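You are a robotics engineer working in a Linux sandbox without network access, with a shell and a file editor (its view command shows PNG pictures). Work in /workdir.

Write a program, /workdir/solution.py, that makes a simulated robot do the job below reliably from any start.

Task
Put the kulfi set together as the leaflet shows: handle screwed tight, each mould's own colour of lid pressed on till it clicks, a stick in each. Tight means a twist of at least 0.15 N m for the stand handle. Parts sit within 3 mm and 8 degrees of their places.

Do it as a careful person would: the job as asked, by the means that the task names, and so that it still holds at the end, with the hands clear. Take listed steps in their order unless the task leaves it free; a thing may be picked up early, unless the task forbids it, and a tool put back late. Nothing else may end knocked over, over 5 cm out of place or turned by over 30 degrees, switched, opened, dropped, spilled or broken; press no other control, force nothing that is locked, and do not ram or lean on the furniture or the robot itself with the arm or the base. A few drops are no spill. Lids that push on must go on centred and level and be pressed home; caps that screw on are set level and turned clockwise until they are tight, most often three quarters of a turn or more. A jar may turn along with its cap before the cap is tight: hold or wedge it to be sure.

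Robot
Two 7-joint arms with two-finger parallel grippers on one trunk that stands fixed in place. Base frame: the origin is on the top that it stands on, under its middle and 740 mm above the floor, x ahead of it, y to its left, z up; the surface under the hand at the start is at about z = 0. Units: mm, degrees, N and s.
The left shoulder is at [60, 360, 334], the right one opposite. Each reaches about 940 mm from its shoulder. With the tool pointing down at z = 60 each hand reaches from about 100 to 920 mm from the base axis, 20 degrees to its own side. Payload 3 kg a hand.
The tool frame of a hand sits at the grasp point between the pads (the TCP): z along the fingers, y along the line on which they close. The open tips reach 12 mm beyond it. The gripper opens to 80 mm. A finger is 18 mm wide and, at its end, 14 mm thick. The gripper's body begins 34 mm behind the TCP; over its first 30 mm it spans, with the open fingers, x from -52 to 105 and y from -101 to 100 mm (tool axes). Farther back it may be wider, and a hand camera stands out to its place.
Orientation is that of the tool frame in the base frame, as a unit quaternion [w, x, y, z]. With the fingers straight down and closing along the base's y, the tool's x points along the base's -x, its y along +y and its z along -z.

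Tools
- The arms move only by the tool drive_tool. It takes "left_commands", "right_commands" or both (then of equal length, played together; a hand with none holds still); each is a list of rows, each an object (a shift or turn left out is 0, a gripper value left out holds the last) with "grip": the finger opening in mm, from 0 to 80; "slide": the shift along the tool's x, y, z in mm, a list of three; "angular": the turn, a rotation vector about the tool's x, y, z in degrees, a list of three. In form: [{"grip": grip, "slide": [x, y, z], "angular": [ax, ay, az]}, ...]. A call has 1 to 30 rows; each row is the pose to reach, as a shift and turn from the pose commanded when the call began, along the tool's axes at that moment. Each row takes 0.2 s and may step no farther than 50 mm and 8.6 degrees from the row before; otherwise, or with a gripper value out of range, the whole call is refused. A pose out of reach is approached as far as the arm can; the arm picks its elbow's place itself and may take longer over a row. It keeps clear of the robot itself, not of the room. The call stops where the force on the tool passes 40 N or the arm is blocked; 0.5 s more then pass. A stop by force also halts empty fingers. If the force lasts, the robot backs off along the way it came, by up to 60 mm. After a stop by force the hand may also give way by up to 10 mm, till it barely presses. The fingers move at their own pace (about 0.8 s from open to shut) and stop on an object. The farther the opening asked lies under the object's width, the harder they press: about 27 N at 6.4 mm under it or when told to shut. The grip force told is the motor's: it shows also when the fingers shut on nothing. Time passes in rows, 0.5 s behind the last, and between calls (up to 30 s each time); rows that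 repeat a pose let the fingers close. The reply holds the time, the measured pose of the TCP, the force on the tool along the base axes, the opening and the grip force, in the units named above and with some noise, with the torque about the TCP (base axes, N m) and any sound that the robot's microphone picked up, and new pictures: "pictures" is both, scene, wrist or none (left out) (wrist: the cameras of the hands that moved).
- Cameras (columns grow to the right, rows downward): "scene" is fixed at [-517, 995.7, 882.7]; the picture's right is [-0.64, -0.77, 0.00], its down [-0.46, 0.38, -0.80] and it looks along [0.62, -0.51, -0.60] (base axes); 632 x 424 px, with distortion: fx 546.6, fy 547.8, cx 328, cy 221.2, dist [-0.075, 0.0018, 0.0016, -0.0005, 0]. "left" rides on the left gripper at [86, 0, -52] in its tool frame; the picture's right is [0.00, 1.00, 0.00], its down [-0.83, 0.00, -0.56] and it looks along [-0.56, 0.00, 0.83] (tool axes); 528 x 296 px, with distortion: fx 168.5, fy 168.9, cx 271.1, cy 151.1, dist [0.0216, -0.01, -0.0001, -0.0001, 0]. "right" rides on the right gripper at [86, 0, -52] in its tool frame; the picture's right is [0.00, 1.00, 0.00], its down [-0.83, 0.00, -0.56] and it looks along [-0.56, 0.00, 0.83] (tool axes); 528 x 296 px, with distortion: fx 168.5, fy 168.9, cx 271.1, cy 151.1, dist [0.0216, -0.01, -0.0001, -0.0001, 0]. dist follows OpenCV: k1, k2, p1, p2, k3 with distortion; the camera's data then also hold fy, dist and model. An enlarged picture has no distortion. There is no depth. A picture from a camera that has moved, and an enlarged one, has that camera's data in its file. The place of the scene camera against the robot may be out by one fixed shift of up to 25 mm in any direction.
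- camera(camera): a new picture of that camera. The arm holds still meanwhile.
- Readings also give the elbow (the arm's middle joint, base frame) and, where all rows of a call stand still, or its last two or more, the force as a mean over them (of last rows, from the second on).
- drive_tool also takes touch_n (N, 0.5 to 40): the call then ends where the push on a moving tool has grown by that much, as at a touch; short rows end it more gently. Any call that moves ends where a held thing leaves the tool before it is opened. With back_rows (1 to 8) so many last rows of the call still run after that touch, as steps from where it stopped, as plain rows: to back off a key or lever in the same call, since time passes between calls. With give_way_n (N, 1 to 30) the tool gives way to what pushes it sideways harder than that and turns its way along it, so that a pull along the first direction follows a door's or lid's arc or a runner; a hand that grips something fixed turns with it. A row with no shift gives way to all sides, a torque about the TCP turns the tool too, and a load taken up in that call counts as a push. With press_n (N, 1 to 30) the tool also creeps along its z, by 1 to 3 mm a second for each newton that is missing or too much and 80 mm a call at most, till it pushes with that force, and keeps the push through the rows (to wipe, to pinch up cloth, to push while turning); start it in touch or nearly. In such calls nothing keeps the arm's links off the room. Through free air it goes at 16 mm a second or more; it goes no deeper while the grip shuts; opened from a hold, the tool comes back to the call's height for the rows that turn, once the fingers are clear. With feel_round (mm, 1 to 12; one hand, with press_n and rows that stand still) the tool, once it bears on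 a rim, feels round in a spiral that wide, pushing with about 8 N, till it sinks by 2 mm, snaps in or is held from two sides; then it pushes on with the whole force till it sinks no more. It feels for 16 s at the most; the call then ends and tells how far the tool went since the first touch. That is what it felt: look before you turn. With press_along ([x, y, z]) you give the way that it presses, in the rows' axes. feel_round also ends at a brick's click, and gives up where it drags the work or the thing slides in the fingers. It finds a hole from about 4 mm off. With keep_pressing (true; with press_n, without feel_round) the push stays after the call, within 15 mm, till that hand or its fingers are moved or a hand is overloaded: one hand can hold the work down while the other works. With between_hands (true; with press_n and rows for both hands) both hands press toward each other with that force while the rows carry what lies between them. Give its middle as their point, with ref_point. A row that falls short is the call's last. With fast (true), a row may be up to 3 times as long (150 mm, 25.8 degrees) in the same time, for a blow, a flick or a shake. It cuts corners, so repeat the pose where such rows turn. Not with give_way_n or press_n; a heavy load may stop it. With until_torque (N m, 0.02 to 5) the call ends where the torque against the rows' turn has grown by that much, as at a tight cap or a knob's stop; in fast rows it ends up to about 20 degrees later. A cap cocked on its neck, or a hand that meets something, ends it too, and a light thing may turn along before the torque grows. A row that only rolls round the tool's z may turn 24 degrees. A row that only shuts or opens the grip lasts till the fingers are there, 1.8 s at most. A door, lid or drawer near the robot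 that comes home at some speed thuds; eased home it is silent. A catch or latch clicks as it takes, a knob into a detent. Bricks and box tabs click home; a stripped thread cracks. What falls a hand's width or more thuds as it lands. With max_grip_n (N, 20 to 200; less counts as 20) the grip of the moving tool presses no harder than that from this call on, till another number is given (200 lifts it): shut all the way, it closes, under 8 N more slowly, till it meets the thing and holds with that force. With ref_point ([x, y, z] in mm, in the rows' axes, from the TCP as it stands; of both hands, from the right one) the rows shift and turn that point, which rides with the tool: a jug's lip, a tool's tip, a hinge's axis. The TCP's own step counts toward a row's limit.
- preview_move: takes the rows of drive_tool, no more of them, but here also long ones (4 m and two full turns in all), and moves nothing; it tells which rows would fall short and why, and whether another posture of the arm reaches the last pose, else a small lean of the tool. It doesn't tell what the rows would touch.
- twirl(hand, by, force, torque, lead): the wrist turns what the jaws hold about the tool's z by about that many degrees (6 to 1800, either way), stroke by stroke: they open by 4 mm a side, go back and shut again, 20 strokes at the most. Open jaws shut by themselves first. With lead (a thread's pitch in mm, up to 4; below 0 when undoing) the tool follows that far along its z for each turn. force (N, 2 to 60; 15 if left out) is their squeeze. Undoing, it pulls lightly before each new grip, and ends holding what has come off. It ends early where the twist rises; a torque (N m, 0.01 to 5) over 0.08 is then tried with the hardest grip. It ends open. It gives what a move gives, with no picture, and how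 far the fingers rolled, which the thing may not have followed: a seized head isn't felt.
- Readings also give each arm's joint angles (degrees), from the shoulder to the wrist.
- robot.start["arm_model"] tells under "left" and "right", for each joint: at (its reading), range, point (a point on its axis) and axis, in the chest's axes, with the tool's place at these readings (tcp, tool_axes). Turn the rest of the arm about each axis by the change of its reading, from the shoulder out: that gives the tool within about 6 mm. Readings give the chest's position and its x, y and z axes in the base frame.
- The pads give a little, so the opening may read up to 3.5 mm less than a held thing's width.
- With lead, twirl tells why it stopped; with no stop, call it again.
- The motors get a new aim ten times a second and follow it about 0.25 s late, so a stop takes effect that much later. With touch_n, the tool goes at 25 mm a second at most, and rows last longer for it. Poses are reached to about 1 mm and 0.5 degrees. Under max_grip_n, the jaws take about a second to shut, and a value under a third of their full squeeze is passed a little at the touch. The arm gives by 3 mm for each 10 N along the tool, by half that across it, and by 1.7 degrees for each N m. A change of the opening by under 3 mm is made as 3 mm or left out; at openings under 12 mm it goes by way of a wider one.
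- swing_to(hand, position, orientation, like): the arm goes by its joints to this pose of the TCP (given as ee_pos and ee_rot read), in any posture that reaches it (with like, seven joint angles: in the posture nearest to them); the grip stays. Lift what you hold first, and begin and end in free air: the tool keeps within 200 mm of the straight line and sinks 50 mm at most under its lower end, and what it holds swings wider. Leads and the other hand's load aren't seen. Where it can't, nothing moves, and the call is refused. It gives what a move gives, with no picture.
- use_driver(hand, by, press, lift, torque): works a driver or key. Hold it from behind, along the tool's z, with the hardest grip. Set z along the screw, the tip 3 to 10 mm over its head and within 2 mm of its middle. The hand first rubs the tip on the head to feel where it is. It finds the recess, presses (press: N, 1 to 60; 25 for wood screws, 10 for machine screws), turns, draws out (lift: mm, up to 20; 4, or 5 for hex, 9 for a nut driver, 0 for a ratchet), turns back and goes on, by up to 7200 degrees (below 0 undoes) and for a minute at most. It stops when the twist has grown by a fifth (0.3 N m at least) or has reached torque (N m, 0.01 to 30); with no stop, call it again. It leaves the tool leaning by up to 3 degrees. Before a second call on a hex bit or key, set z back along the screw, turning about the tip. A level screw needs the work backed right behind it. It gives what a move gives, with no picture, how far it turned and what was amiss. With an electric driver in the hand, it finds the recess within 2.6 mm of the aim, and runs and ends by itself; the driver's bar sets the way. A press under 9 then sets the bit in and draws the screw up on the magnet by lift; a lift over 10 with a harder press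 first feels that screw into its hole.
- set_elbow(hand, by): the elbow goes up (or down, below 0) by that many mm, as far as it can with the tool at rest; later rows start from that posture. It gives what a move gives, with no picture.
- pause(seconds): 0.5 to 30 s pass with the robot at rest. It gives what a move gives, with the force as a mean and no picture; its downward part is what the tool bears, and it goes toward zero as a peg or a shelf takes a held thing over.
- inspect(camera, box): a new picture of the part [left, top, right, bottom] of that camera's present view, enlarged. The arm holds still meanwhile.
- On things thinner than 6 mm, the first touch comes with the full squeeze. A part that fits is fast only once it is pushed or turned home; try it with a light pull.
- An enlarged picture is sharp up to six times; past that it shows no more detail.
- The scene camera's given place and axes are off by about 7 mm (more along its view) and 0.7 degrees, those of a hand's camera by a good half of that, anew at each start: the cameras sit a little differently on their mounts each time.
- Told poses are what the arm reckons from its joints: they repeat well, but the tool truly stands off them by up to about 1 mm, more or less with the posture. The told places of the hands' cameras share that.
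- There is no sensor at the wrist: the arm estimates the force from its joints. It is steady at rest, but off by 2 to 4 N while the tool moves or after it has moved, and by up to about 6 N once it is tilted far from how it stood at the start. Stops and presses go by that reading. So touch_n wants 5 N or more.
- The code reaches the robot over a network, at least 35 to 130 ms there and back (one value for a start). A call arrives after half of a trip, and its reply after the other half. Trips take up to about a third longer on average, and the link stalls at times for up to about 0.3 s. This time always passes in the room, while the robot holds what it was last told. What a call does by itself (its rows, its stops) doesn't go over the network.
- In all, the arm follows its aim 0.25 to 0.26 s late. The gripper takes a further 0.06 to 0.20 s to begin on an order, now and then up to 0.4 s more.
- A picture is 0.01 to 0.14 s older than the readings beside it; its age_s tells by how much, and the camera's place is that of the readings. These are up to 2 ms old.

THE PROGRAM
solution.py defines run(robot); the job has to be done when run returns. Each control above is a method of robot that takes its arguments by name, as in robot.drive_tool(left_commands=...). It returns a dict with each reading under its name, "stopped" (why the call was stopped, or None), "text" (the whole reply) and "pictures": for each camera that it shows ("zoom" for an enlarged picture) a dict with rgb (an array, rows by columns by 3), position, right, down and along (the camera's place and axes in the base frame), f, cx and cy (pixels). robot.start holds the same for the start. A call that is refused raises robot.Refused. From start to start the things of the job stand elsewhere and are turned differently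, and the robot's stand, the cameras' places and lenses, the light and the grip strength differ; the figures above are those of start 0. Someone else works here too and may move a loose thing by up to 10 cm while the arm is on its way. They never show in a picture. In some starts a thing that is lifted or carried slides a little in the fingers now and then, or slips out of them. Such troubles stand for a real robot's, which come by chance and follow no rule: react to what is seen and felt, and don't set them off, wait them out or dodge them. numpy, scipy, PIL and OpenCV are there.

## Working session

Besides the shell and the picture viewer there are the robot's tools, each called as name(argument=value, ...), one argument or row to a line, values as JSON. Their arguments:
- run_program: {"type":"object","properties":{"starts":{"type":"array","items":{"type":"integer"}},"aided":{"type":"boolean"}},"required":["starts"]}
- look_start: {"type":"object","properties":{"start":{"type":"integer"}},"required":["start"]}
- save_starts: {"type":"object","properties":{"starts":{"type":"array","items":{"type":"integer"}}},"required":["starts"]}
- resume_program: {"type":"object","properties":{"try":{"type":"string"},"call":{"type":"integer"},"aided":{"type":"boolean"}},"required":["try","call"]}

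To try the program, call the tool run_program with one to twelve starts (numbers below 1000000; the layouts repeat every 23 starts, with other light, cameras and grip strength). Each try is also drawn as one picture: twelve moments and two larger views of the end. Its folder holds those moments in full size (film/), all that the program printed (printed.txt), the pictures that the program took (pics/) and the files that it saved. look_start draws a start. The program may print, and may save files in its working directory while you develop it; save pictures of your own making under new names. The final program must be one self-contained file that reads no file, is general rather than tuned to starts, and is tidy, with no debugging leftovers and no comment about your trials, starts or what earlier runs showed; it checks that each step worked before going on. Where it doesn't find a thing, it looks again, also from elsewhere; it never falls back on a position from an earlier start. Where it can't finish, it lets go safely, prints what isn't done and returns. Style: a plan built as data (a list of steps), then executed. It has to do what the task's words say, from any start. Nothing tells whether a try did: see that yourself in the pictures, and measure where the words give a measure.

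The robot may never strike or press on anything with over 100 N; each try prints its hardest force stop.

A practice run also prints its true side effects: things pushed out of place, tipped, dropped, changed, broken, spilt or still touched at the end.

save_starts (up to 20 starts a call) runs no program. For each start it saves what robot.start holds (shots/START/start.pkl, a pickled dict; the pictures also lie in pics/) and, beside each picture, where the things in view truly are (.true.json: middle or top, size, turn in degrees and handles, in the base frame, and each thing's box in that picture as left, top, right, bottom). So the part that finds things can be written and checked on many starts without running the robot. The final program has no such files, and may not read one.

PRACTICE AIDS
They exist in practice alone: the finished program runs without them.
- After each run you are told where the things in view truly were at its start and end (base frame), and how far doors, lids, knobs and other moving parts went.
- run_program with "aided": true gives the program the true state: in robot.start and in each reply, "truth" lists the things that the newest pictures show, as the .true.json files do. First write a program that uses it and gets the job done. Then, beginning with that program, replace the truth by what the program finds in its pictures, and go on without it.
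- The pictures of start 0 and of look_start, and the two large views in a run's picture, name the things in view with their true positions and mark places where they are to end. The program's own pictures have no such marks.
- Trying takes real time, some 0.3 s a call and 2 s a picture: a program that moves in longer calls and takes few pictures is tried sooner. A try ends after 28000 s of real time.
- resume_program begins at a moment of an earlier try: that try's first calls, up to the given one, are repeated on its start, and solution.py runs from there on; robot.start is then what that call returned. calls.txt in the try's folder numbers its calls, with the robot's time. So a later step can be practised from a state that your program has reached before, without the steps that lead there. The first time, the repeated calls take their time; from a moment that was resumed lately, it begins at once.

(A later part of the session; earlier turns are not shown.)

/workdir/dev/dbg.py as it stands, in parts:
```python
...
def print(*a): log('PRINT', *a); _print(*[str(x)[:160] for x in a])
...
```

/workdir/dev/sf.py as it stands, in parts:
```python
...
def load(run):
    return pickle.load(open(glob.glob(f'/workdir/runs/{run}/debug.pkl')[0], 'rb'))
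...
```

```bash
cd /workdir && dev/lg 034_start36 700 800 170; echo ...; dev/lg 034_start36 1020 1040 170;  dev/lg 034_start36 1040 1130 170 | grep -v "^[0-9]* go\|fit.*q=0.[0-3]"; echo ...;  dev/lg 034_start36 1440 1470 520
```

```text
702 fit52 #345 green mould q=0.75 d=[0.4 0.2 0.6] [0 0.1 0 ] 
702 STEP #345 stand a yellow mould in seat 6 cpu 52
710 go [26 213 84 -14 0 36] cost 196.6 e614
711 fit53 #350 yellow mould q=0.82 d=[0.5 0 0.2] [0 0 -0.] 
717 descend -1.5
720 take_hold yellow mould [252 453 43] lean 0 gap 36.6 moves 0
728 go [-42 392 89 -16 0 36] cost 12.1 e621
728 fit54 #358 yellow mould q=0.48 d=[0 0.7 -1.8] [0 -2.6 0 ] 
728 fit55 #359 yellow mould q=0.57 d=[1.6 0 -6 ] [0.6 -8.9 0 ] 
728 fit56 #360 yellow mould q=0.45 d=[-0.8 1 3.1] [-5.5 6.3 0 ] 
728 fit57 #361 yellow mould q=0.36 d=[3 0.3 -4.1] [0.5 -3.9 0 ] 
728 fit58 #362 holder q=0.75 d=[-0.2 0.1 0 ] [0 0 0.1] 
740 #365 stop row 22: z 93.5 F [-0.4, -0.9, -2.9] gap 36.6
740 descend 3.1
746 go [-42 392 90 -16 0 39] cost 12.4 e613
746 fit59 #370 yellow mould q=0.42 d=[2.8 0.4 -2.3] [0 -5.1 0 ] 
746 fit60 #371 yellow mould q=0.62 d=[-0.7 0.4 3.3] [-0.2 4.9 0 ] 
746 fit61 #372 yellow mould q=0.52 d=[1 -0.5 -0.2] [-7.4 -9.4 0 ] 
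746 fit62 #373 yellow mould q=0.44 d=[0.3 0.3 -2.4] [0 0.7 0 ] 
746 fit63 #374 holder q=0.69 d=[-0.5 0.4 0.1] [0 0 -0.4] 
754 go [-42 388 93 -16 0 44] cost 12.8 e601
754 fit64 #377 yellow mould q=0.53 d=[-2.4 0 0.8] [-0.1 -0.3 0 ] 
754 fit65 #378 yellow mould q=0.53 d=[-2.8 0.1 6.6] [-0.8 10.7 0 ] 
754 fit66 #379 yellow mould q=0.66 d=[0.2 0.1 -0.9] [1 -2.2 0 ] 
754 fit67 #380 yellow mould q=0.64 d=[0.1 0 -0.4] [-0.6 -0.9 0 ] 
754 fit68 #381 holder q=0.75 d=[-0.4 0.1 0 ] [0 0 -0.] 
762 go [-42 391 88 -16 0 36] cost 12.2 e619
762 fit69 #384 yellow mould q=0.41 d=[3.4 0 -4.5] [-0.1 -1.2 0 ] 
762 fit70 #385 yellow mould q=0.65 d=[1.8 0 -3.8] [-0.3 -9.2 0 ] 
762 fit71 #386 yellow mould q=0.66 d=[0 0 0.1] [-0.6 0 0 ] 
762 fit72 #387 yellow mould q=0.65 d=[-0.1 0 0.6] [0.1 1.7 0 ] 
762 fit73 #388 holder q=0.73 d=[0 -0.2 0 ] [0 0 -0.] 
762 PRINT stand a yellow mould in seat 6: the yellow mould does not stay put in the fingers
769 fit74 #391 yellow mould q=0.56 d=[0.3 0.1 0.3] [0 1.5 0 ] 
777 go [-8 390 86 6 1 42] cost 4.1 e603
783 #396 stop row 18: z 84.2 F [-1.4, -0.7, 0.5] gap 36.4
783 descend -2.0
785 set_down yellow mould [447 306 42] lean 0
794 go [-62 340 320 -70 0 20] cost 0.0 e630
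...
1020 #534 stop row 22: z 89.9 F [-1.1, -0.1, -0.1] gap 37.2
1020 descend 0.7
1023 fit91 #537 yellow mould q=0.82 d=[0 0.1 0.3] [0 0.1 0 ] 
1023 STEP #537 press a pink lid on mould 1 cpu 72
1029 go [-70 551 25 -50 0 0] cost 184.5 e573
1030 fit92 #542 pink lid q=0.74 d=[5.4 -2.7 -0.4] [0 0 0.] 
1036 descend -1.1
1039 PRINT press a pink lid on mould 1: the fingers missed the pink lid
1072 check_stock 3 missing {('lid', 'pink'): 1} l-(706,-1) bw(123,-150) bw(387,141) lp(366,-12) ly(273,-69) lg(246,-3) lg(417,-120) ly(441,-207)
1101 fit94 #584 pink lid q=0.69 d=[1.4 0.8 -3.8] [-7.3 14.3 0 ] 
1101 identify0 pink lid [248 -225 11] lean 157 4 views -> pink lid [252 -231 10] lean 0
1113 fit100 #587 holder q=0.74 d=[0.2 0.2 0 ] [0 0 0.] 
1113 STEP #587 press a pink lid on mould 1 cpu 83
1122 fit101 #592 pink lid q=0.72 d=[0.3 0.6 -0.4] [0 0 -0.] 
1127 descend 0.3
1130 take_hold pink lid [252 -230 9] lean 0 gap 13.0 moves 0
...
1442 go [-26 403 113 62 0 0] cost 2.5 rise 17.3 e659
1442 fit126 #766 yellow lid q=0.81 d=[0.3 -1.1 0 ] [0 0 0.] 
1453 descend 17.1
1456 fit127 #773 stick q=0.74 d=[-0.3 -0.8 0 ] [0.1 -0.1 0 ] 
1456 STEP #773 put a stick in lid 4 cpu 97
1464 go [-86 435 108 -1 0 0] cost 182.9 e653
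1465 fit128 #777 block q=0.66 d=[-1.1 0.3 0.2] [0 0 -0.1] 
1467 text time_s: 1466.7 left_ee_pos: [91.3, -73.6, 166.2] left_ee_rot: [0.001, 0.685, 0.729, 0.001] left_force: [1.4, -0.4, -1.4] left_wrist_torque: [0.04, 0.16, -0.17] left_finger_gap: 18.4 left_grasp_force: 0.1 left_joint angles: [118.8, -2.4, -33.3, 149.6, -2.6, 32.5, 1.3] left_elbow: [73.2, 290.0, 652.9] left hand out of reach, approached as far as the arm can: row 1 (row 1: the arm would meet the robo
1467 PRINT put a stick in lid 4: the arm stopped: fell short
```

run_program(
  starts=[75,61,67,65,45,46,47,48,49,50],
  aided=false,
)

```text
start 75: the program ran to its end; ended at 1210 s after 695 calls; force stops 0; side effects: none; picture: runs/035_start75/film.png
truly, at the start (base frame, mm): kulfi stand base middle [233.0, 279.0, 37.0], turned -98.0 degrees; mould holder middle [459.0, 285.0, 11.0], turned -89.0 degrees; kulfi mould middle [250.0, 472.0, 43.0], turned -101.0 degrees; kulfi mould middle [344.0, 432.0, 43.0], turned -61.0 degrees; kulfi mould middle [153.0, 547.0, 43.0], turned -58.0 degrees; kulfi mould middle [269.0, 557.0, 43.0], turned -111.0 degrees; bamboo stick middle [133.0, -125.0, 67.0], turned -101.0 degrees; kulfi mould middle [371.0, 555.0, 43.0], turned -100.0 degrees; bamboo stick middle [126.0, -158.0, 67.0], turned -101.0 degrees; kulfi mould middle [318.0, 692.0, 43.0], turned -110.0 degrees; bamboo stick middle [119.0, -192.0, 67.0], turned -101.0 degrees; stand handle middle [165.0, 613.0, 44.0], turned -124.0 degrees; mould lid middle [138.0, 105.0, 10.0], turned -119.0 degrees; mould lid middle [327.0, 50.0, 10.0], turned -67.0 degrees; mould lid middle [233.0, -60.0, 10.0], turned -70.0 degrees; mould lid middle [262.0, -135.0, 10.0], turned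 -96.0 degrees
truly, at the end (base frame, mm): kulfi stand base middle [408.0, 183.0, 37.0], turned -95.0 degrees; mould holder middle [408.0, 183.0, 55.0], turned -95.0 degrees; kulfi mould middle [413.0, 238.0, 49.0], turned -64.0 degrees; bamboo stick middle [402.0, 128.0, 73.0], turned -96.0 degrees; kulfi mould middle [361.0, 215.0, 49.0], turned -158.0 degrees; kulfi mould middle [357.0, 160.0, 49.0], turned 172.0 degrees; kulfi mould middle [402.0, 127.0, 49.0], turned 167.0 degrees; kulfi mould middle [453.0, 150.0, 49.0], turned -118.0 degrees; bamboo stick middle [362.0, 216.0, 73.0], turned -48.0 degrees; kulfi mould middle [459.0, 207.0, 49.0], turned 95.0 degrees; bamboo stick middle [358.0, 161.0, 73.0], turned 7.0 degrees; stand handle middle [408.0, 183.0, 110.0], turned 178.0 degrees; mould lid middle [413.0, 238.0, 91.0], turned 25.0 degrees; mould lid middle [361.0, 215.0, 91.0], turned 94.0 degrees; mould lid middle [357.0, 160.0, 91.0], turned -3.0 degrees; mould lid middle [402.0, 127.0, 91.0], turned -83.0 degrees
stand a green mould in seat 5: the arm stopped: stopped in row 24 (left hand): the held thing left the tool; the commanded pose is now the measured one
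press a green lid on mould 2: the green lid is not where it was
The kulfi set is put together.

start 61: the program ran to its end; ended at 1304 s after 1017 calls; force stops 0; side effects: kulfi stick is still touched; picture: runs/035_start61/film.png
truly, at the start (base frame, mm): kulfi stand base middle [248.0, 185.0, 37.0], turned -104.0 degrees; mould holder middle [448.0, 136.0, 11.0], turned -83.0 degrees; kulfi mould middle [190.0, 423.0, 43.0], turned -124.0 degrees; kulfi mould middle [470.0, 361.0, 43.0], turned -66.0 degrees; kulfi mould middle [322.0, 441.0, 43.0], turned -57.0 degrees; kulfi mould middle [272.0, 511.0, 43.0], turned -59.0 degrees; kulfi mould middle [164.0, 579.0, 43.0], turned -81.0 degrees; kulfi mould middle [454.0, 538.0, 43.0], turned -111.0 degrees; stand handle middle [211.0, 489.0, 44.0], turned -103.0 degrees; mould lid middle [268.0, 11.0, 10.0], turned -87.0 degrees; mould lid middle [424.0, -19.0, 10.0], turned -104.0 degrees; mould lid middle [350.0, -9.0, 10.0], turned -84.0 degrees; mould lid middle [259.0, -73.0, 10.0], turned -73.0 degrees; mould lid middle [357.0, -95.0, 10.0], turned -106.0 degrees; mould lid middle [450.0, -121.0, 10.0], turned -58.0 degrees; leaflet middle [677.0, 227.0, 133.0], turned -88.0 degrees
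truly, at the end (base frame, mm): kulfi stand base middle [390.0, 138.0, 37.0], turned -106.0 degrees; mould holder middle [391.0, 138.0, 55.0], turned -106.0 degrees; kulfi mould middle [405.0, 191.0, 49.0], turned 143.0 degrees; kulfi mould middle [429.0, 98.0, 49.0], turned -55.0 degrees; kulfi mould middle [336.0, 125.0, 49.0], turned -109.0 degrees; kulfi mould middle [375.0, 85.0, 49.0], turned -171.0 degrees; kulfi mould middle [352.0, 179.0, 49.0], turned -108.0 degrees; bamboo stick middle [91.0, -199.0, 141.0], turned -105.0 degrees; kulfi mould middle [444.0, 153.0, 49.0], turned 119.0 degrees; bamboo stick middle [80.0, -231.0, 67.0], turned -107.0 degrees; stand handle middle [390.0, 138.0, 110.0], turned 166.0 degrees; mould lid middle [405.0, 191.0, 91.0], turned 48.0 degrees; mould lid middle [352.0, 179.0, 91.0], turned 100.0 degrees; mould lid middle [336.0, 125.0, 91.0], turned -149.0 degrees; mould lid middle [375.0, 85.0, 91.0], turned -73.0 degrees; mould lid middle [429.0, 98.0, 91.0], turned -53.0 degrees
slide the base clear of the arm: the stand is not where it was
put a stick in lid 5: the arm stopped: fell short
put a stick in lid 5: there is no way there
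put a stick in lid 5: there is no way there
put a stick in lid 5: there is no way there
put a stick in lid 5: there is no way there
put a stick in lid 5: there is no way there
put a stick in lid 5: there is no way there
put a stick in lid 5: there is no way there
there is no way there
there is no way there
Not done: put a stick in lid 5; put a stick in lid 6; take the hand clear

start 67: the program ran to its end; ended at 1029 s after 571 calls; force stops 0; side effects: none; picture: runs/035_start67/film.png
truly, at the start (base frame, mm): kulfi stand base middle [262.0, 204.0, 37.0], turned -89.0 degrees; mould holder middle [460.0, 270.0, 11.0], turned -83.0 degrees; kulfi mould middle [325.0, 430.0, 43.0], turned -103.0 degrees; bamboo stick middle [116.0, 8.0, 67.0], turned -94.0 degrees; kulfi mould middle [392.0, 413.0, 43.0], turned -92.0 degrees; bamboo stick middle [113.0, -26.0, 67.0], turned -94.0 degrees; kulfi mould middle [296.0, 498.0, 43.0], turned -102.0 degrees; bamboo stick middle [111.0, -60.0, 67.0], turned -94.0 degrees; kulfi mould middle [307.0, 564.0, 43.0], turned -93.0 degrees; bamboo stick middle [109.0, -94.0, 67.0], turned -94.0 degrees; kulfi mould middle [141.0, 622.0, 43.0], turned -99.0 degrees; bamboo stick middle [107.0, -128.0, 67.0], turned -94.0 degrees; kulfi mould middle [409.0, 610.0, 43.0], turned -77.0 degrees; bamboo stick middle [105.0, -162.0, 67.0], turned -94.0 degrees; stand handle middle [136.0, 490.0, 44.0], turned -72.0 degrees; mould lid middle [222.0, 16.0, 10.0], turned -80.0 degrees
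truly, at the end (base frame, mm): kulfi stand base middle [427.0, 267.0, 37.0], turned 176.0 degrees; mould holder middle [427.0, 266.0, 55.0], turned 116.0 degrees; bamboo stick middle [458.0, 312.0, 73.0], turned -4.0 degrees; bamboo stick middle [482.0, 262.0, 73.0], turned -37.0 degrees; kulfi mould middle [394.0, 221.0, 49.0], turned 49.0 degrees; bamboo stick middle [403.0, 317.0, 73.0], turned -59.0 degrees; kulfi mould middle [450.0, 217.0, 49.0], turned -163.0 degrees; bamboo stick middle [370.0, 270.0, 73.0], turned -21.0 degrees; kulfi mould middle [371.0, 271.0, 49.0], turned 67.0 degrees; bamboo stick middle [394.0, 221.0, 73.0], turned -110.0 degrees; kulfi mould middle [458.0, 313.0, 49.0], turned -175.0 degrees; bamboo stick middle [450.0, 217.0, 73.0], turned -30.0 degrees; stand handle middle [427.0, 267.0, 110.0], turned 148.0 degrees; mould lid middle [402.0, 316.0, 91.0], turned -62.0 degrees; mould lid middle [371.0, 271.0, 91.0], turned 157.0 degrees; mould lid middle [394.0, 221.0, 91.0], turned -156.0 degrees
The kulfi set is put together.

start 65: the program ran to its end; ended at 1160 s after 720 calls; force stops 0; side effects: none; picture: runs/035_start65/film.png
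truly, at the start (base frame, mm): kulfi stand base middle [229.0, 209.0, 37.0], turned -78.0 degrees; mould holder middle [456.0, 126.0, 11.0], turned -69.0 degrees; kulfi mould middle [275.0, 355.0, 43.0], turned -89.0 degrees; bamboo stick middle [110.0, -31.0, 67.0], turned -69.0 degrees; kulfi mould middle [385.0, 394.0, 43.0], turned -83.0 degrees; bamboo stick middle [123.0, -63.0, 67.0], turned -69.0 degrees; bamboo stick middle [135.0, -94.0, 67.0], turned -69.0 degrees; kulfi mould middle [429.0, 522.0, 43.0], turned -64.0 degrees; bamboo stick middle [148.0, -126.0, 67.0], turned -69.0 degrees; kulfi mould middle [292.0, 518.0, 43.0], turned -64.0 degrees; bamboo stick middle [160.0, -158.0, 67.0], turned -69.0 degrees; kulfi mould middle [308.0, 603.0, 43.0], turned -97.0 degrees; bamboo stick middle [172.0, -189.0, 67.0], turned -69.0 degrees; stand handle middle [201.0, 410.0, 44.0], turned -118.0 degrees; mould lid middle [194.0, 41.0, 10.0], turned -90.0 degrees; mould lid middle [304.0, -21.0, 10.0], turned -85.0 degrees
truly, at the end (base frame, mm): kulfi stand base middle [375.0, 125.0, 37.0], turned -78.0 degrees; mould holder middle [375.0, 125.0, 55.0], turned -78.0 degrees; kulfi mould middle [364.0, 179.0, 49.0], turned -51.0 degrees; bamboo stick middle [427.0, 107.0, 73.0], turned -60.0 degrees; kulfi mould middle [428.0, 107.0, 49.0], turned -58.0 degrees; bamboo stick middle [385.0, 71.0, 73.0], turned -51.0 degrees; kulfi mould middle [332.0, 88.0, 49.0], turned -165.0 degrees; bamboo stick middle [333.0, 89.0, 73.0], turned -97.0 degrees; kulfi mould middle [386.0, 70.0, 49.0], turned -112.0 degrees; bamboo stick middle [321.0, 143.0, 73.0], turned -11.0 degrees; kulfi mould middle [322.0, 143.0, 49.0], turned 120.0 degrees; bamboo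 stick middle [363.0, 179.0, 73.0], turned -49.0 degrees; kulfi mould middle [417.0, 162.0, 49.0], turned -150.0 degrees; stand handle middle [375.0, 125.0, 110.0], turned -122.0 degrees; mould lid middle [386.0, 70.0, 91.0], turned -33.0 degrees; mould lid middle [322.0, 143.0, 91.0], turned -179.0 degrees
stand a yellow mould in seat 6: the yellow mould does not go into its place
The kulfi set is put together.

start 45: the program ran to its end; ended at 969 s after 565 calls; force stops 0; side effects: none; picture: runs/035_start45/film.png
truly, at the start (base frame, mm): kulfi stand base middle [246.0, 252.0, 37.0], turned -72.0 degrees; mould holder middle [446.0, 260.0, 11.0], turned -88.0 degrees; kulfi mould middle [180.0, 495.0, 43.0], turned -96.0 degrees; bamboo stick middle [179.0, 76.0, 67.0], turned -99.0 degrees; kulfi mould middle [433.0, 441.0, 43.0], turned -121.0 degrees; bamboo stick middle [173.0, 42.0, 67.0], turned -99.0 degrees; kulfi mould middle [247.0, 486.0, 43.0], turned -118.0 degrees; bamboo stick middle [168.0, 8.0, 67.0], turned -99.0 degrees; kulfi mould middle [239.0, 573.0, 43.0], turned -121.0 degrees; bamboo stick middle [163.0, -25.0, 67.0], turned -99.0 degrees; kulfi mould middle [332.0, 545.0, 43.0], turned -127.0 degrees; bamboo stick middle [158.0, -59.0, 67.0], turned -99.0 degrees; kulfi mould middle [341.0, 611.0, 43.0], turned -73.0 degrees; bamboo stick middle [152.0, -92.0, 67.0], turned -99.0 degrees; stand handle middle [156.0, 582.0, 44.0], turned -117.0 degrees; mould lid middle [325.0, 87.0, 10.0], turned -103.0 degrees
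truly, at the end (base frame, mm): kulfi stand base middle [419.0, 204.0, 37.0], turned -72.0 degrees; mould holder middle [420.0, 203.0, 55.0], turned -132.0 degrees; kulfi mould middle [402.0, 257.0, 49.0], turned -97.0 degrees; bamboo stick middle [381.0, 163.0, 73.0], turned -127.0 degrees; bamboo stick middle [436.0, 151.0, 73.0], turned -90.0 degrees; kulfi mould middle [381.0, 163.0, 49.0], turned 139.0 degrees; bamboo stick middle [473.0, 191.0, 73.0], turned -34.0 degrees; kulfi mould middle [436.0, 151.0, 49.0], turned 179.0 degrees; bamboo stick middle [457.0, 244.0, 73.0], turned 16.0 degrees; kulfi mould middle [365.0, 215.0, 49.0], turned 65.0 degrees; bamboo stick middle [402.0, 257.0, 73.0], turned -72.0 degrees; kulfi mould middle [457.0, 245.0, 49.0], turned 155.0 degrees; bamboo stick middle [365.0, 214.0, 73.0], turned -41.0 degrees; stand handle middle [419.0, 204.0, 110.0], turned 152.0 degrees; mould lid middle [402.0, 257.0, 91.0], turned -144.0 degrees; mould lid middle [365.0, 215.0, 91.0], turned -96.0 degrees
The kulfi set is put together.

start 46: the program ran to its end; ended at 1278 s after 774 calls; force stops 0; side effects: none; picture: runs/035_start46/film.png
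truly, at the start (base frame, mm): kulfi stand base middle [261.0, 387.0, 37.0], turned -85.0 degrees; mould holder middle [452.0, 387.0, 11.0], turned -84.0 degrees; kulfi mould middle [273.0, 545.0, 43.0], turned -53.0 degrees; bamboo stick middle [114.0, 230.0, 67.0], turned -103.0 degrees; kulfi mould middle [390.0, 527.0, 43.0], turned -71.0 degrees; bamboo stick middle [106.0, 197.0, 67.0], turned -103.0 degrees; kulfi mould middle [240.0, 625.0, 43.0], turned -78.0 degrees; bamboo stick middle [98.0, 164.0, 67.0], turned -103.0 degrees; kulfi mould middle [382.0, 637.0, 43.0], turned -92.0 degrees; bamboo stick middle [90.0, 131.0, 67.0], turned -103.0 degrees; bamboo stick middle [82.0, 98.0, 67.0], turned -103.0 degrees; kulfi mould middle [321.0, 645.0, 43.0], turned -121.0 degrees; bamboo stick middle [75.0, 65.0, 67.0], turned -103.0 degrees; stand handle middle [171.0, 535.0, 44.0], turned -50.0 degrees; mould lid middle [359.0, 243.0, 10.0], turned -52.0 degrees; mould lid middle [429.0, 169.0, 10.0], turned -102.0 degrees
truly, at the end (base frame, mm): kulfi stand base middle [429.0, 406.0, 37.0], turned -83.0 degrees; mould holder middle [429.0, 406.0, 55.0], turned -83.0 degrees; kulfi mould middle [422.0, 462.0, 49.0], turned 114.0 degrees; bamboo stick middle [384.0, 371.0, 73.0], turned -129.0 degrees; kulfi mould middle [479.0, 384.0, 49.0], turned -76.0 degrees; bamboo stick middle [376.0, 428.0, 73.0], turned 86.0 degrees; kulfi mould middle [384.0, 372.0, 49.0], turned 151.0 degrees; bamboo stick middle [422.0, 463.0, 73.0], turned 53.0 degrees; kulfi mould middle [435.0, 351.0, 49.0], turned -151.0 degrees; bamboo stick middle [473.0, 440.0, 73.0], turned -10.0 degrees; kulfi mould middle [376.0, 428.0, 49.0], turned -103.0 degrees; bamboo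 stick middle [436.0, 352.0, 73.0], turned -60.0 degrees; kulfi mould middle [473.0, 439.0, 49.0], turned -78.0 degrees; bamboo stick middle [479.0, 384.0, 73.0], turned -84.0 degrees; stand handle middle [429.0, 406.0, 110.0], turned -58.0 degrees; mould lid middle [422.0, 462.0, 91.0], turned 81.0 degrees
stand a green mould in seat 2: the arm stopped: stopped in row 8 (left hand): the held thing left the tool; the commanded pose is now the measured one
stand a pink mould in seat 4: the arm stopped: stopped in row 11 (left hand): the held thing left the tool; the commanded pose is now the measured one
stand a green mould in seat 5: there is no way there
stand a yellow mould in seat 6: there is no way there
stand a yellow mould in seat 6: the arm could not look round
The kulfi set is put together.

start 47: the program ran to its end; ended at 1276 s after 721 calls; force stops 0; side effects: none; picture: runs/035_start47/film.png
truly, at the start (base frame, mm): kulfi stand base middle [237.0, 322.0, 37.0], turned -124.0 degrees; mould holder middle [455.0, 429.0, 11.0], turned -89.0 degrees; kulfi mould middle [319.0, 512.0, 43.0], turned -126.0 degrees; bamboo stick middle [155.0, 135.0, 67.0], turned -100.0 degrees; kulfi mould middle [250.0, 499.0, 43.0], turned -89.0 degrees; bamboo stick middle [149.0, 102.0, 67.0], turned -100.0 degrees; kulfi mould middle [174.0, 628.0, 43.0], turned -72.0 degrees; bamboo stick middle [143.0, 68.0, 67.0], turned -100.0 degrees; kulfi mould middle [275.0, 587.0, 43.0], turned -71.0 degrees; bamboo stick middle [137.0, 35.0, 67.0], turned -100.0 degrees; kulfi mould middle [383.0, 685.0, 43.0], turned -99.0 degrees; bamboo stick middle [131.0, 1.0, 67.0], turned -100.0 degrees; kulfi mould middle [266.0, 785.0, 43.0],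 turned -64.0 degrees; bamboo stick middle [126.0, -32.0, 67.0], turned -100.0 degrees; mould lid middle [272.0, 109.0, 10.0], turned -55.0 degrees; mould lid middle [360.0, 162.0, 10.0], turned -57.0 degrees
truly, at the end (base frame, mm): kulfi stand base middle [418.0, 445.0, 37.0], turned 136.0 degrees; mould holder middle [419.0, 445.0, 55.0], turned 135.0 degrees; kulfi mould middle [433.0, 500.0, 49.0], turned 16.0 degrees; bamboo stick middle [365.0, 429.0, 73.0], turned -100.0 degrees; kulfi mould middle [378.0, 483.0, 49.0], turned -44.0 degrees; bamboo stick middle [378.0, 484.0, 73.0], turned 84.0 degrees; kulfi mould middle [365.0, 430.0, 49.0], turned 133.0 degrees; bamboo stick middle [433.0, 500.0, 73.0], turned 33.0 degrees; kulfi mould middle [404.0, 391.0, 49.0], turned 173.0 degrees; bamboo stick middle [404.0, 392.0, 73.0], turned 39.0 degrees; kulfi mould middle [457.0, 406.0, 49.0], turned -138.0 degrees; bamboo stick middle [457.0, 406.0, 73.0], turned -50.0 degrees; kulfi mould middle [473.0, 461.0, 49.0], turned -74.0 degrees; bamboo stick middle [473.0, 461.0, 73.0], turned -28.0 degrees; stand handle middle [418.0, 445.0, 110.0], turned 102.0 degrees; mould lid middle [404.0, 391.0, 91.0], turned -66.0 degrees
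seat the holder on the base: the fingers missed the holder
stand a pink mould in seat 4: the arm stopped: stopped in row 17 (left hand): the held thing left the tool; the commanded pose is now the measured one
The kulfi set is put together.

start 48: the program ran to its end; ended at 1064 s after 616 calls; force stops 0; side effects: none; picture: runs/035_start48/film.png
truly, at the start (base frame, mm): kulfi stand base middle [288.0, 269.0, 37.0], turned -131.0 degrees; mould holder middle [426.0, 115.0, 11.0], turned -128.0 degrees; kulfi mould middle [481.0, 323.0, 43.0], turned -101.0 degrees; bamboo stick middle [36.0, 169.0, 67.0], turned -167.0 degrees; kulfi mould middle [415.0, 455.0, 43.0], turned -158.0 degrees; bamboo stick middle [3.0, 162.0, 67.0], turned -167.0 degrees; kulfi mould middle [518.0, 468.0, 43.0], turned -151.0 degrees; bamboo stick middle [-30.0, 154.0, 67.0], turned -167.0 degrees; kulfi mould middle [611.0, 420.0, 43.0], turned -143.0 degrees; bamboo stick middle [-63.0, 146.0, 67.0], turned -167.0 degrees; kulfi mould middle [551.0, 386.0, 43.0], turned -159.0 degrees; bamboo stick middle [-96.0, 139.0, 67.0], turned -167.0 degrees; kulfi mould middle [670.0, 355.0, 43.0], turned -162.0 degrees; bamboo stick middle [-130.0, 131.0, 67.0], turned -167.0 degrees; stand handle middle [459.0, 514.0, 44.0], turned -102.0 degrees; mould lid middle [185.0, 176.0, 10.0], turned -135.0 degrees
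truly, at the end (base frame, mm): kulfi stand base middle [416.0, 204.0, 37.0], turned -135.0 degrees; mould holder middle [416.0, 204.0, 55.0], turned -135.0 degrees; kulfi mould middle [455.0, 244.0, 49.0], turned -138.0 degrees; bamboo stick middle [400.0, 258.0, 73.0], turned -12.0 degrees; kulfi mould middle [401.0, 258.0, 49.0], turned 176.0 degrees; bamboo stick middle [361.0, 218.0, 73.0], turned -22.0 degrees; kulfi mould middle [361.0, 219.0, 49.0], turned 79.0 degrees; bamboo stick middle [455.0, 243.0, 73.0], turned -22.0 degrees; kulfi mould middle [376.0, 165.0, 49.0], turned -145.0 degrees; bamboo stick middle [470.0, 190.0, 73.0], turned -69.0 degrees; kulfi mould middle [431.0, 150.0, 49.0], turned 179.0 degrees; bamboo stick middle [430.0, 150.0, 73.0], turned -69.0 degrees; kulfi mould middle [470.0, 190.0, 49.0], turned -122.0 degrees; bamboo stick middle [376.0, 164.0, 73.0], turned -150.0 degrees; stand handle middle [416.0, 204.0, 110.0], turned -118.0 degrees; mould lid middle [376.0, 165.0, 91.0], turned -176.0 degrees
The kulfi set is put together.

start 49: the program ran to its end; ended at 1130 s after 654 calls; force stops 2, the hardest at 40 N; side effects: none; picture: runs/035_start49/film.png
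truly, at the start (base frame, mm): kulfi stand base middle [224.0, 332.0, 37.0], turned -98.0 degrees; mould holder middle [432.0, 311.0, 11.0], turned -78.0 degrees; kulfi mould middle [182.0, 476.0, 43.0], turned -62.0 degrees; bamboo stick middle [187.0, 133.0, 67.0], turned -96.0 degrees; kulfi mould middle [395.0, 600.0, 43.0], turned -128.0 degrees; bamboo stick middle [183.0, 99.0, 67.0], turned -96.0 degrees; kulfi mould middle [188.0, 647.0, 43.0], turned -105.0 degrees; bamboo stick middle [180.0, 65.0, 67.0], turned -96.0 degrees; kulfi mould middle [436.0, 679.0, 43.0], turned -57.0 degrees; bamboo stick middle [176.0, 31.0, 67.0], turned -96.0 degrees; kulfi mould middle [199.0, 735.0, 43.0], turned -74.0 degrees; bamboo stick middle [173.0, -3.0, 67.0], turned -96.0 degrees; kulfi mould middle [307.0, 643.0, 43.0], turned -58.0 degrees; bamboo stick middle [169.0, -37.0, 67.0], turned -96.0 degrees; stand handle middle [112.0, 646.0, 44.0], turned -57.0 degrees; mould lid middle [283.0, 199.0, 10.0], turned -96.0 degrees
truly, at the end (base frame, mm): kulfi stand base middle [410.0, 487.0, 37.0], turned -98.0 degrees; mould holder middle [411.0, 488.0, 55.0], turned -98.0 degrees; kulfi mould middle [418.0, 542.0, 49.0], turned -6.0 degrees; bamboo stick middle [358.0, 467.0, 73.0], turned -26.0 degrees; kulfi mould middle [366.0, 522.0, 49.0], turned -81.0 degrees; bamboo stick middle [367.0, 522.0, 73.0], turned 99.0 degrees; kulfi mould middle [358.0, 467.0, 49.0], turned 118.0 degrees; bamboo stick middle [418.0, 541.0, 73.0], turned 36.0 degrees; kulfi mould middle [402.0, 433.0, 49.0], turned 130.0 degrees; bamboo stick middle [402.0, 432.0, 73.0], turned 54.0 degrees; kulfi mould middle [454.0, 453.0, 49.0], turned -130.0 degrees; bamboo stick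 middle [453.0, 453.0, 73.0], turned -52.0 degrees; bamboo stick middle [462.0, 509.0, 73.0], turned 0.0 degrees; stand handle middle [410.0, 487.0, 110.0], turned -146.0 degrees; mould lid middle [418.0, 542.0, 91.0], turned -15.0 degrees; mould lid middle [454.0, 453.0, 91.0], turned -37.0 degrees
The kulfi set is put together.

start 50: the program ran to its end; ended at 1032 s after 595 calls; force stops 0; side effects: none; picture: runs/035_start50/film.png
truly, at the start (base frame, mm): kulfi stand base middle [238.0, 339.0, 37.0], turned -108.0 degrees; mould holder middle [438.0, 338.0, 11.0], turned -85.0 degrees; kulfi mould middle [179.0, 505.0, 43.0], turned -80.0 degrees; kulfi mould middle [342.0, 595.0, 43.0], turned -66.0 degrees; kulfi mould middle [243.0, 527.0, 43.0], turned -61.0 degrees; kulfi mould middle [241.0, 647.0, 43.0], turned -62.0 degrees; kulfi mould middle [138.0, 685.0, 43.0], turned -102.0 degrees; kulfi mould middle [350.0, 747.0, 43.0], turned -68.0 degrees; stand handle middle [98.0, 567.0, 44.0], turned -83.0 degrees; mould lid middle [303.0, 188.0, 10.0], turned -102.0 degrees; mould lid middle [416.0, 146.0, 10.0], turned -68.0 degrees; mould lid middle [279.0, 45.0, 10.0], turned -86.0 degrees; mould lid middle [275.0, -77.0, 10.0], turned -90.0 degrees; mould lid middle [390.0, 59.0, 10.0], turned -127.0 degrees; mould lid middle [373.0, -42.0, 10.0], turned -52.0 degrees; leaflet middle [696.0, 324.0, 133.0], turned -90.0 degrees
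truly, at the end (base frame, mm): kulfi stand base middle [435.0, 471.0, 37.0], turned -108.0 degrees; mould holder middle [435.0, 471.0, 55.0], turned -108.0 degrees; kulfi mould middle [452.0, 524.0, 49.0], turned -43.0 degrees; bamboo stick middle [379.0, 459.0, 73.0], turned -36.0 degrees; kulfi mould middle [398.0, 512.0, 49.0], turned -89.0 degrees; bamboo stick middle [399.0, 512.0, 73.0], turned 98.0 degrees; kulfi mould middle [379.0, 459.0, 49.0], turned -20.0 degrees; bamboo stick middle [453.0, 523.0, 73.0], turned 19.0 degrees; kulfi mould middle [417.0, 418.0, 49.0], turned -171.0 degrees; bamboo stick middle [490.0, 482.0, 73.0], turned -25.0 degrees; kulfi mould middle [472.0, 430.0, 49.0], turned -173.0 degrees; bamboo stick middle [417.0, 418.0, 73.0], turned 36.0 degrees; kulfi mould middle [490.0, 482.0, 49.0], turned -61.0 degrees; bamboo stick middle [472.0, 430.0, 73.0], turned -59.0 degrees; stand handle middle [435.0, 471.0, 110.0], turned -124.0 degrees; mould lid middle [452.0, 524.0, 91.0], turned -39.0 degrees
The kulfi set is put together.
```

```bash
cd /workdir; awk '/STEP.*in lid 5/{f=1} f' runs/035_start61/log.txt | sed -E 's/ +/ /g' | cut -c1-620 | head -14; awk '/STEP.*in lid 5/{f=1} f' runs/035_start61/log.txt | grep preview | sed -E 's/^[0-9]+ +//; s/short by.*//' | sort | uniq -c | sort -rn | head; grep "stick in lid 4" -A9 runs/035_start61/log.txt | cut -c1-160
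```

```text
1030 STEP #601 put a stick in lid 5 cpu 65
1030 preview short: row 15 (row 15: the arm would meet the other arm; short by 10.0 mm and 0.0 degrees; no clear posture reaches the last pose from here; it does with the tool turned by [3.0, 15.0, 0.0] degrees about the base axes)
1030 preview short: row 19 (row 19: the arm would meet the other arm; short by 24.0 mm and 1.0 degrees; no clear posture reaches the last pose from here; it does with the tool turned by [3.0, 15.0, 0.0] degrees about the base axes)
1030 preview short: row 15 (row 15: the arm would meet the other arm; short by 10.0 mm and 1.0 degrees; no clear posture reaches the last pose from here; it does with the tool turned by [-8.0, -13.0, 0.0] degrees about the base axes)
1030 preview short: row 21 (row 21: the arm would meet the other arm; short by 24.0 mm and 1.0 degrees; no clear posture reaches the last pose from here; it does with the tool turned by [-8.0, -13.0, 0.0] degrees about the base axes)
1030 preview short: row 15 (row 15: the arm would meet the other arm; short by 10.0 mm and 0.0 degrees; no clear posture reaches the last pose from here; it does with the tool turned by [-9.0, -12.0, 0.0] degrees about the base axes)
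1030 preview short: row 17 (row 17: the arm would meet the other arm; short by 24.0 mm and 1.0 degrees; no clear posture reaches the last pose from here; it does with the tool turned by [-9.0, -12.0, 0.0] degrees about the base axes)
1030 preview short: row 10 (row 10: the arm would meet the other arm; short by 4.0 mm and 1.0 degrees; no clear posture reaches the last pose from here; it does with the tool turned by [-14.0, 5.0, 0.0] degrees about the base axes)
1030 preview short: row 18 (row 18: the arm would meet the other arm; short by 52.0 mm and 6.0 degrees; no clear posture reaches the last pose from here; it does with the tool turned by [-14.0, 5.0, 0.0] degrees about the base axes)
1038 go [-87 558 108 -3 0 -9] cost 187.0 rise 0.0 q=[ 30 23 55 130 -34 32 21] e607
1039 fit91 #613 block q=0.95 d=[ 0.5 -0.9 0.8] [-0. 0. 0.1] 
1046 descend -1.5
1048 take_hold stick [ 91 -199 67] lean 0 gap 5.1 moves 0
1050 preview short: row 3 (row 3: the arm would meet the other arm; short by 3.0 mm and 0.0 degrees; another posture of the arm reaches the last pose)
    272 preview  short: row 2 (row 2: the arm would meet the other arm; 
    107 preview  short: row 1 (row 1: the arm would meet the other arm; 
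      3 preview  short: row 15 (row 15: the arm would meet the other arm; 
      2 preview  short: row 3 (row 3: the arm would meet the other arm; 
      1 preview  short: row 21 (row 21: the arm would meet the other arm; 
      1 preview  short: row 19 (row 19: the arm would meet the other arm; 
      1 preview  short: row 18 (row 18: the arm would meet the other arm; 
      1 preview  short: row 17 (row 17: the arm would meet the other arm; 
      1 preview  short: row 10 (row 10: the arm would meet the other arm; 
992 STEP #582 put a stick in lid 4 cpu 63
998   go [-86 526 108 -13   0   0] cost 184.8 rise 0.0 q=[-41 -18 127 131  22  40 -28] e620
999   fit88 #586 block q=0.91 d=[ 0.6 -0.6 -0.6] [ 0.  -0.  -0.1] 
1006   descend -1.0
1008   take_hold stick [ 101 -165   66] lean 0 gap 5.4 moves 0
1017   go [-26 384 116 -76   0   0] cost 2.4 rise 18.2 q=[-95  39 120 153 -41  57 -45] e606
1017   fit89 #594 pink lid q=0.65 d=[-0.1 -0.  -0.2] [ 0. -0. -0.] 
1027   descend 18.7
1030   fit90 #601 stick q=0.79 d=[ 0.1  0.5 -0.1] [ 1.2 -0.3  0. ] 
1030 STEP #601 put a stick in lid 5 cpu 65
```

```bash
cd /workdir && awk '/STEP.*seat 5/{f=1} /STEP.*on mould 1/{f=0} f' runs/035_start46/log.txt | sed -E 's/ +/ /g; s/short by.*degrees//' | grep -v " fit" | uniq -f 7 -c | cut -c1-190 | head -70
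```

```text
      1 670 STEP #412 stand a green mould in seat 5 cpu 60
      1 675 go [ 54 390 19 -52 0 50] cost 10.3 rise 0.0 q=[-59 26 18 129 -37 75 -12] e584
      1 683 descend -1.4
      1 685 take_hold green mould [250 674 16] lean 86 gap 37.4 moves 0
      1 687 PRINT stand a green mould in seat 5: there is no way there
      1 695 go [ 66 404 85 -66 0 -35] cost 3.8 rise 0.0 q=[-159 27 82 158 38 13 -116] e612
      1 700 #429 stop row 17: [] z 84.3 F [0.8, -0.6, 0.9] gap 37.4
      1 700 descend -0.3
      1 703 set_down green mould [222 729 42] lean 0
      1 712 go [ 70 340 320 0 0 35] cost 0.0 rise 0.0 q=[-112 -16 39 132 6 96 -8] e655
      1 716 go [ 30 400 320 0 0 15] cost 0.0 rise 0.0 q=[-88 -27 53 135 18 79 -17] e638
      1 721 go [ 5 340 320 0 0 38] cost 0.0 rise 0.0 q=[-16 -10 11 131 1 98 -1] e659
      1 724 go [-40 400 320 0 0 15] cost 0.0 rise 0.0 q=[ 7 -18 31 135 8 76 -7] e656
      1 727 go [-62 340 320 0 0 35] cost 0.0 rise 0.0 q=[ 16 -17 43 132 7 96 -9] e654
      1 730 go [-62 340 320 -70 0 20] cost 0.0 rise 0.0 q=[ 38 -36 31 151 -2 69 -69] e631
      1 730 check_stock 4 missing {} l-(715,240) bw(93,147) bw(429,405) ly(333,-51) ly(264,51) lp(240,-42) my(240,624) lg(429,168) lp(357,240) lg(447,63) mg(222,729)
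      1 738 go [ 7 367 160 0 0 0] cost 5.1 rise 0.0 q=[-14 -12 8 162 3 30 -2] e660
      1 738 STEP #457 stand a green mould in seat 5 cpu 65
      1 745 go [ 66 403 84 -7 0 -36] cost 8.8 rise 0.0 q=[-141 -31 90 158 128 26 -106] e605
      1 753 descend -1.5
      1 755 take_hold green mould [221 730 43] lean 0 gap 37.4 moves 0
      1 761 go [ 12 324 90 1 0 -36] cost 4.7 rise 0.0 q=[-50 -35 66 172 126 16 -90] e612
      1 769 #473 stop row 22: [] z 89.7 F [0.4, -0.4, 3.5] gap 37.4
      1 769 descend 0.8
      1 772 STEP #476 stand a yellow mould in seat 6 cpu 67
      1 772 PRINT stand a yellow mould in seat 6: there is no way there
      1 772 think 10s before drive_tool
      1 784 preview short: row 8 (row 8: joint 5 at its end (1 is at the shoulder); ; another posture of the arm reaches the last pose)
      1 784 preview short: row 7 (row 7: joint 6 at its end (1 is at the shoulder); ; another posture of the arm reaches the last pose)
      6 784 preview short: row 7 (row 7: joint 5 at its end (1 is at the shoulder); ; another posture of the arm reaches the last pose)
      1 789 PRINT stand a yellow mould in seat 6: the arm could not look round
      1 795 go [ 70 340 320 0 0 35] cost 0.0 rise 0.0 q=[-41 -14 -27 132 -4 95 5] e658
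      1 799 go [ 30 400 320 0 0 15] cost 0.0 rise 0.0 q=[-22 -16 -8 135 -2 76 2] e660
      1 802 go [ 5 340 320 0 0 38] cost 0.0 rise 0.0 q=[ -9 -10 4 131 0 98 0] e660
      1 805 go [-40 400 320 0 0 15] cost 0.0 rise 0.0 q=[ 14 -17 24 135 6 76 -6] e658
      1 807 go [-62 340 320 0 0 35] cost 0.0 rise 0.0 q=[ 25 -16 35 132 6 95 -7] e657
      1 811 go [-62 340 320 -70 0 20] cost 0.0 rise 0.0 q=[ 42 -35 27 151 -4 69 -67] e636
      1 811 check_stock 5 missing {} l-(715,240) bw(93,147) bw(430,405) ly(333,-51) ly(264,51) lp(240,-42) my(240,624) lg(429,168) lp(357,240) lg(447,63)
      1 818 go [ 7 368 160 0 0 0] cost 5.1 rise 0.0 q=[ -8 -11 2 162 0 30 0] e660
      1 818 STEP #511 stand a yellow mould in seat 6 cpu 81
      1 823 go [ 56 320 84 -8 0 18] cost 194.3 rise 0.0 q=[-36 -9 -20 158 -7 48 -2] e658
      1 830 descend -1.3
      1 833 take_hold yellow mould [240 625 43] lean 0 gap 37.4 moves 0
      1 840 go [ 2 324 90 -85 0 18] cost 11.5 rise 0.0 q=[ 0 -20 4 166 -26 40 -58] e659
      1 848 #527 stop row 22: [] z 90.1 F [-1.0, -3.5, 2.5] gap 37.4
      1 848 descend 0.9
```

View /workdir/runs/035_start61/film.png

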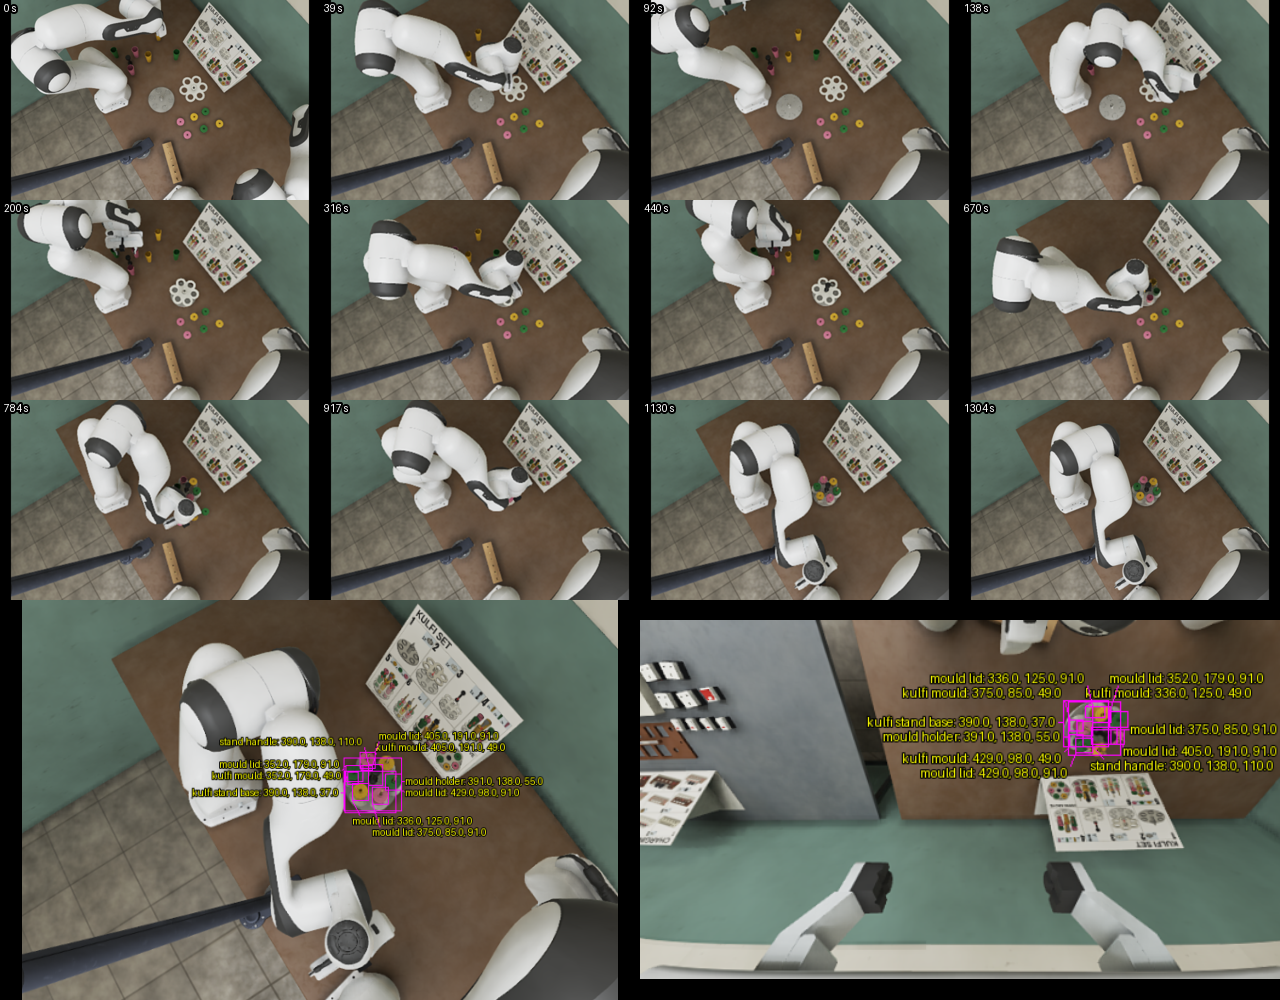

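```bash
cd /workdir && awk '/STEP.*in lid 5/{f=1} f' runs/035_start61/log.txt | grep -v preview | sed -E 's/ +/ /g' | cut -c1-700 | head -9; awk '/take_hold stick \[ *91/{f=1} f' runs/035_start61/log.txt | head -8 | cut -c1-200; ls runs/035_start61/film; python3 - <<'E'
import pickle,numpy as np
for n in (0,8,15,19):
    s=pickle.load(open(f'/workdir/shots/{n}/start.pkl','rb')); print(n,s['right_ee_pos'],s['right_joint angles'],s['left_ee_pos'])
for j in s['arm_model']['right']['joints'] if 'joints' in s['arm_model']['right'] else [s['arm_model']['right']]: print(j)
E
```

```text
1030 STEP #601 put a stick in lid 5 cpu 65
1038 go [-87 558 108 -3 0 -9] cost 187.0 rise 0.0 q=[ 30 23 55 130 -34 32 21] e607
1039 fit91 #613 block q=0.95 d=[ 0.5 -0.9 0.8] [-0. 0. 0.1] 
1046 descend -1.5
1048 take_hold stick [ 91 -199 67] lean 0 gap 5.1 moves 0
1054 text time_s: 1053.5 left_ee_pos: [91.2, -198.6, 181.6] left_ee_rot: [0.055, 0.704, 0.706, -0.056] left_force: [2.4, 2.6, -3.4] left_wrist_torque: [-0.31, 0.12, -0.1] left_finger_gap: 5.4 left_grasp_force: 22.4 left_joint angles: [27.8, 21.7, 58.0, 129.9, -32.5, 33.1, 19.2] left_elbow: [167.0, 224.9, 610.7] left hand out of reach, approached as far as the arm can: row 3 (row 3: the arm would meet the ot
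1054 PRINT put a stick in lid 5: the arm stopped: fell short
1055 text time_s: 1055.3 left_ee_pos: [91.1, -198.6, 182.5] left_ee_rot: [0.056, 0.704, 0.706, -0.055] left_force: [1.9, 3.2, -3.2] left_wrist_torque: [-0.34, 0.09, -0.09] left_finger_gap: 5.4 left_grasp_force: 21.7 left_joint angles: [27.7, 21.6, 58.2, 130.0, -32.3, 33.1, 19.2] left_elbow: [165.8, 225.0, 611.9] left hand out of reach, approached as far as the arm can: row 2 (row 2: the arm would meet the o
1055 PRINT put a stick in lid 5: there is no way there
1048   take_hold stick [  91 -199   67] lean 0 gap 5.1 moves 0
1050   preview  short: row 3 (row 3: the arm would meet the other arm; short by 3.0 mm and 0.0 degrees; another posture of the arm reaches the last pose)
1050   preview  short: row 2 (row 2: the arm would meet the other arm; short by 7.0 mm and 0.0 degrees; another posture of the arm reaches the last pose)
1050   preview  short: row 3 (row 3: the arm would meet the other arm; short by 3.0 mm and 0.0 degrees; another posture of the arm reaches the last pose)
1054   text time_s: 1053.5 left_ee_pos: [91.2, -198.6, 181.6] left_ee_rot: [0.055, 0.704, 0.706, -0.056] left_force: [2.4, 2.6, -3.4] left_wrist_torque: [-0.31, 0.12, -0.1] left_finger_gap: 5.4 left_g
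1054 PRINT put a stick in lid 5: the arm stopped: fell short
1055   text time_s: 1055.3 left_ee_pos: [91.1, -198.6, 182.5] left_ee_rot: [0.056, 0.704, 0.706, -0.055] left_force: [1.9, 3.2, -3.2] left_wrist_torque: [-0.34, 0.09, -0.09] left_finger_gap: 5.4 left_
1055   preview  short: row 2 (row 2: the arm would meet the other arm; short by 5.0 mm and 0.0 degrees; another posture of the arm reaches the last pose)
00_0s.png
01_39s.png
02_92s.png
03_138s.png
04_200s.png
05_316s.png
06_440s.png
07_670s.png
08_784s.png
09_917s.png
10_1130s.png
11_1304s.png
0 [694.5, -360.0, 279.3] [0.6, 17.5, -0.6, 103.1, 0.2, 59.4, -0.1] [395.6, 542.5, 279.5]
8 [553.3, 86.2, 302.9] [37.4, 21.9, 5.5, 93.1, -2.3, 65.1, 43.6] [362.8, 565.8, 249.8]
15 [694.4, -359.8, 240.0] [-1.0, 20.1, 1.1, 105.4, -0.4, 54.6, 0.3] [361.7, 549.1, 305.9]
19 [624.5, 39.9, 335.2] [30.8, 26.2, 5.8, 81.8, -2.7, 72.2, 36.8] [302.7, 463.6, 324.0]
{'at': [30.79, 26.21, 5.77, 81.76, -2.68, 72.19, 36.76], 'range': [[-164.0, 164.0], [-99.0, 99.0], [-164.0, 164.0], [6.0, 174.0], [-164.0, 164.0], [-33.0, 179.0], [-209.0, 119.0]], 'point': [[60.0, -360.0, 0.0], [60.0, -360.0, 0.0], [179.9, -288.6, 283.6], [238.9, -243.7, 247.3], [554.2, -12.8, 208.1], [554.2, -12.8, 208.1], [624.6, 39.9, 101.1]], 'axis': [[0.0, 0.0, 1.0], [-0.5119, 0.859, 0.0], [0.3793, 0.2261, 0.8972], [-0.5868, 0.8085, 0.0444], [0.7623, 0.5701, -0.3063], [-0.5989, 0.8008, -0.0002], [-0.0003, -0.0005, -1.0]], 'slides': [False, False, False, False, False, False, False], 'tcp': [624.6, 39.8, 1.1], 'tool_axes': [[-1.0, -0.0006, 0.0003], [-0.0006, 1.0, -0.0005], [-0.0003, -0.0005, -1.0]]}
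```

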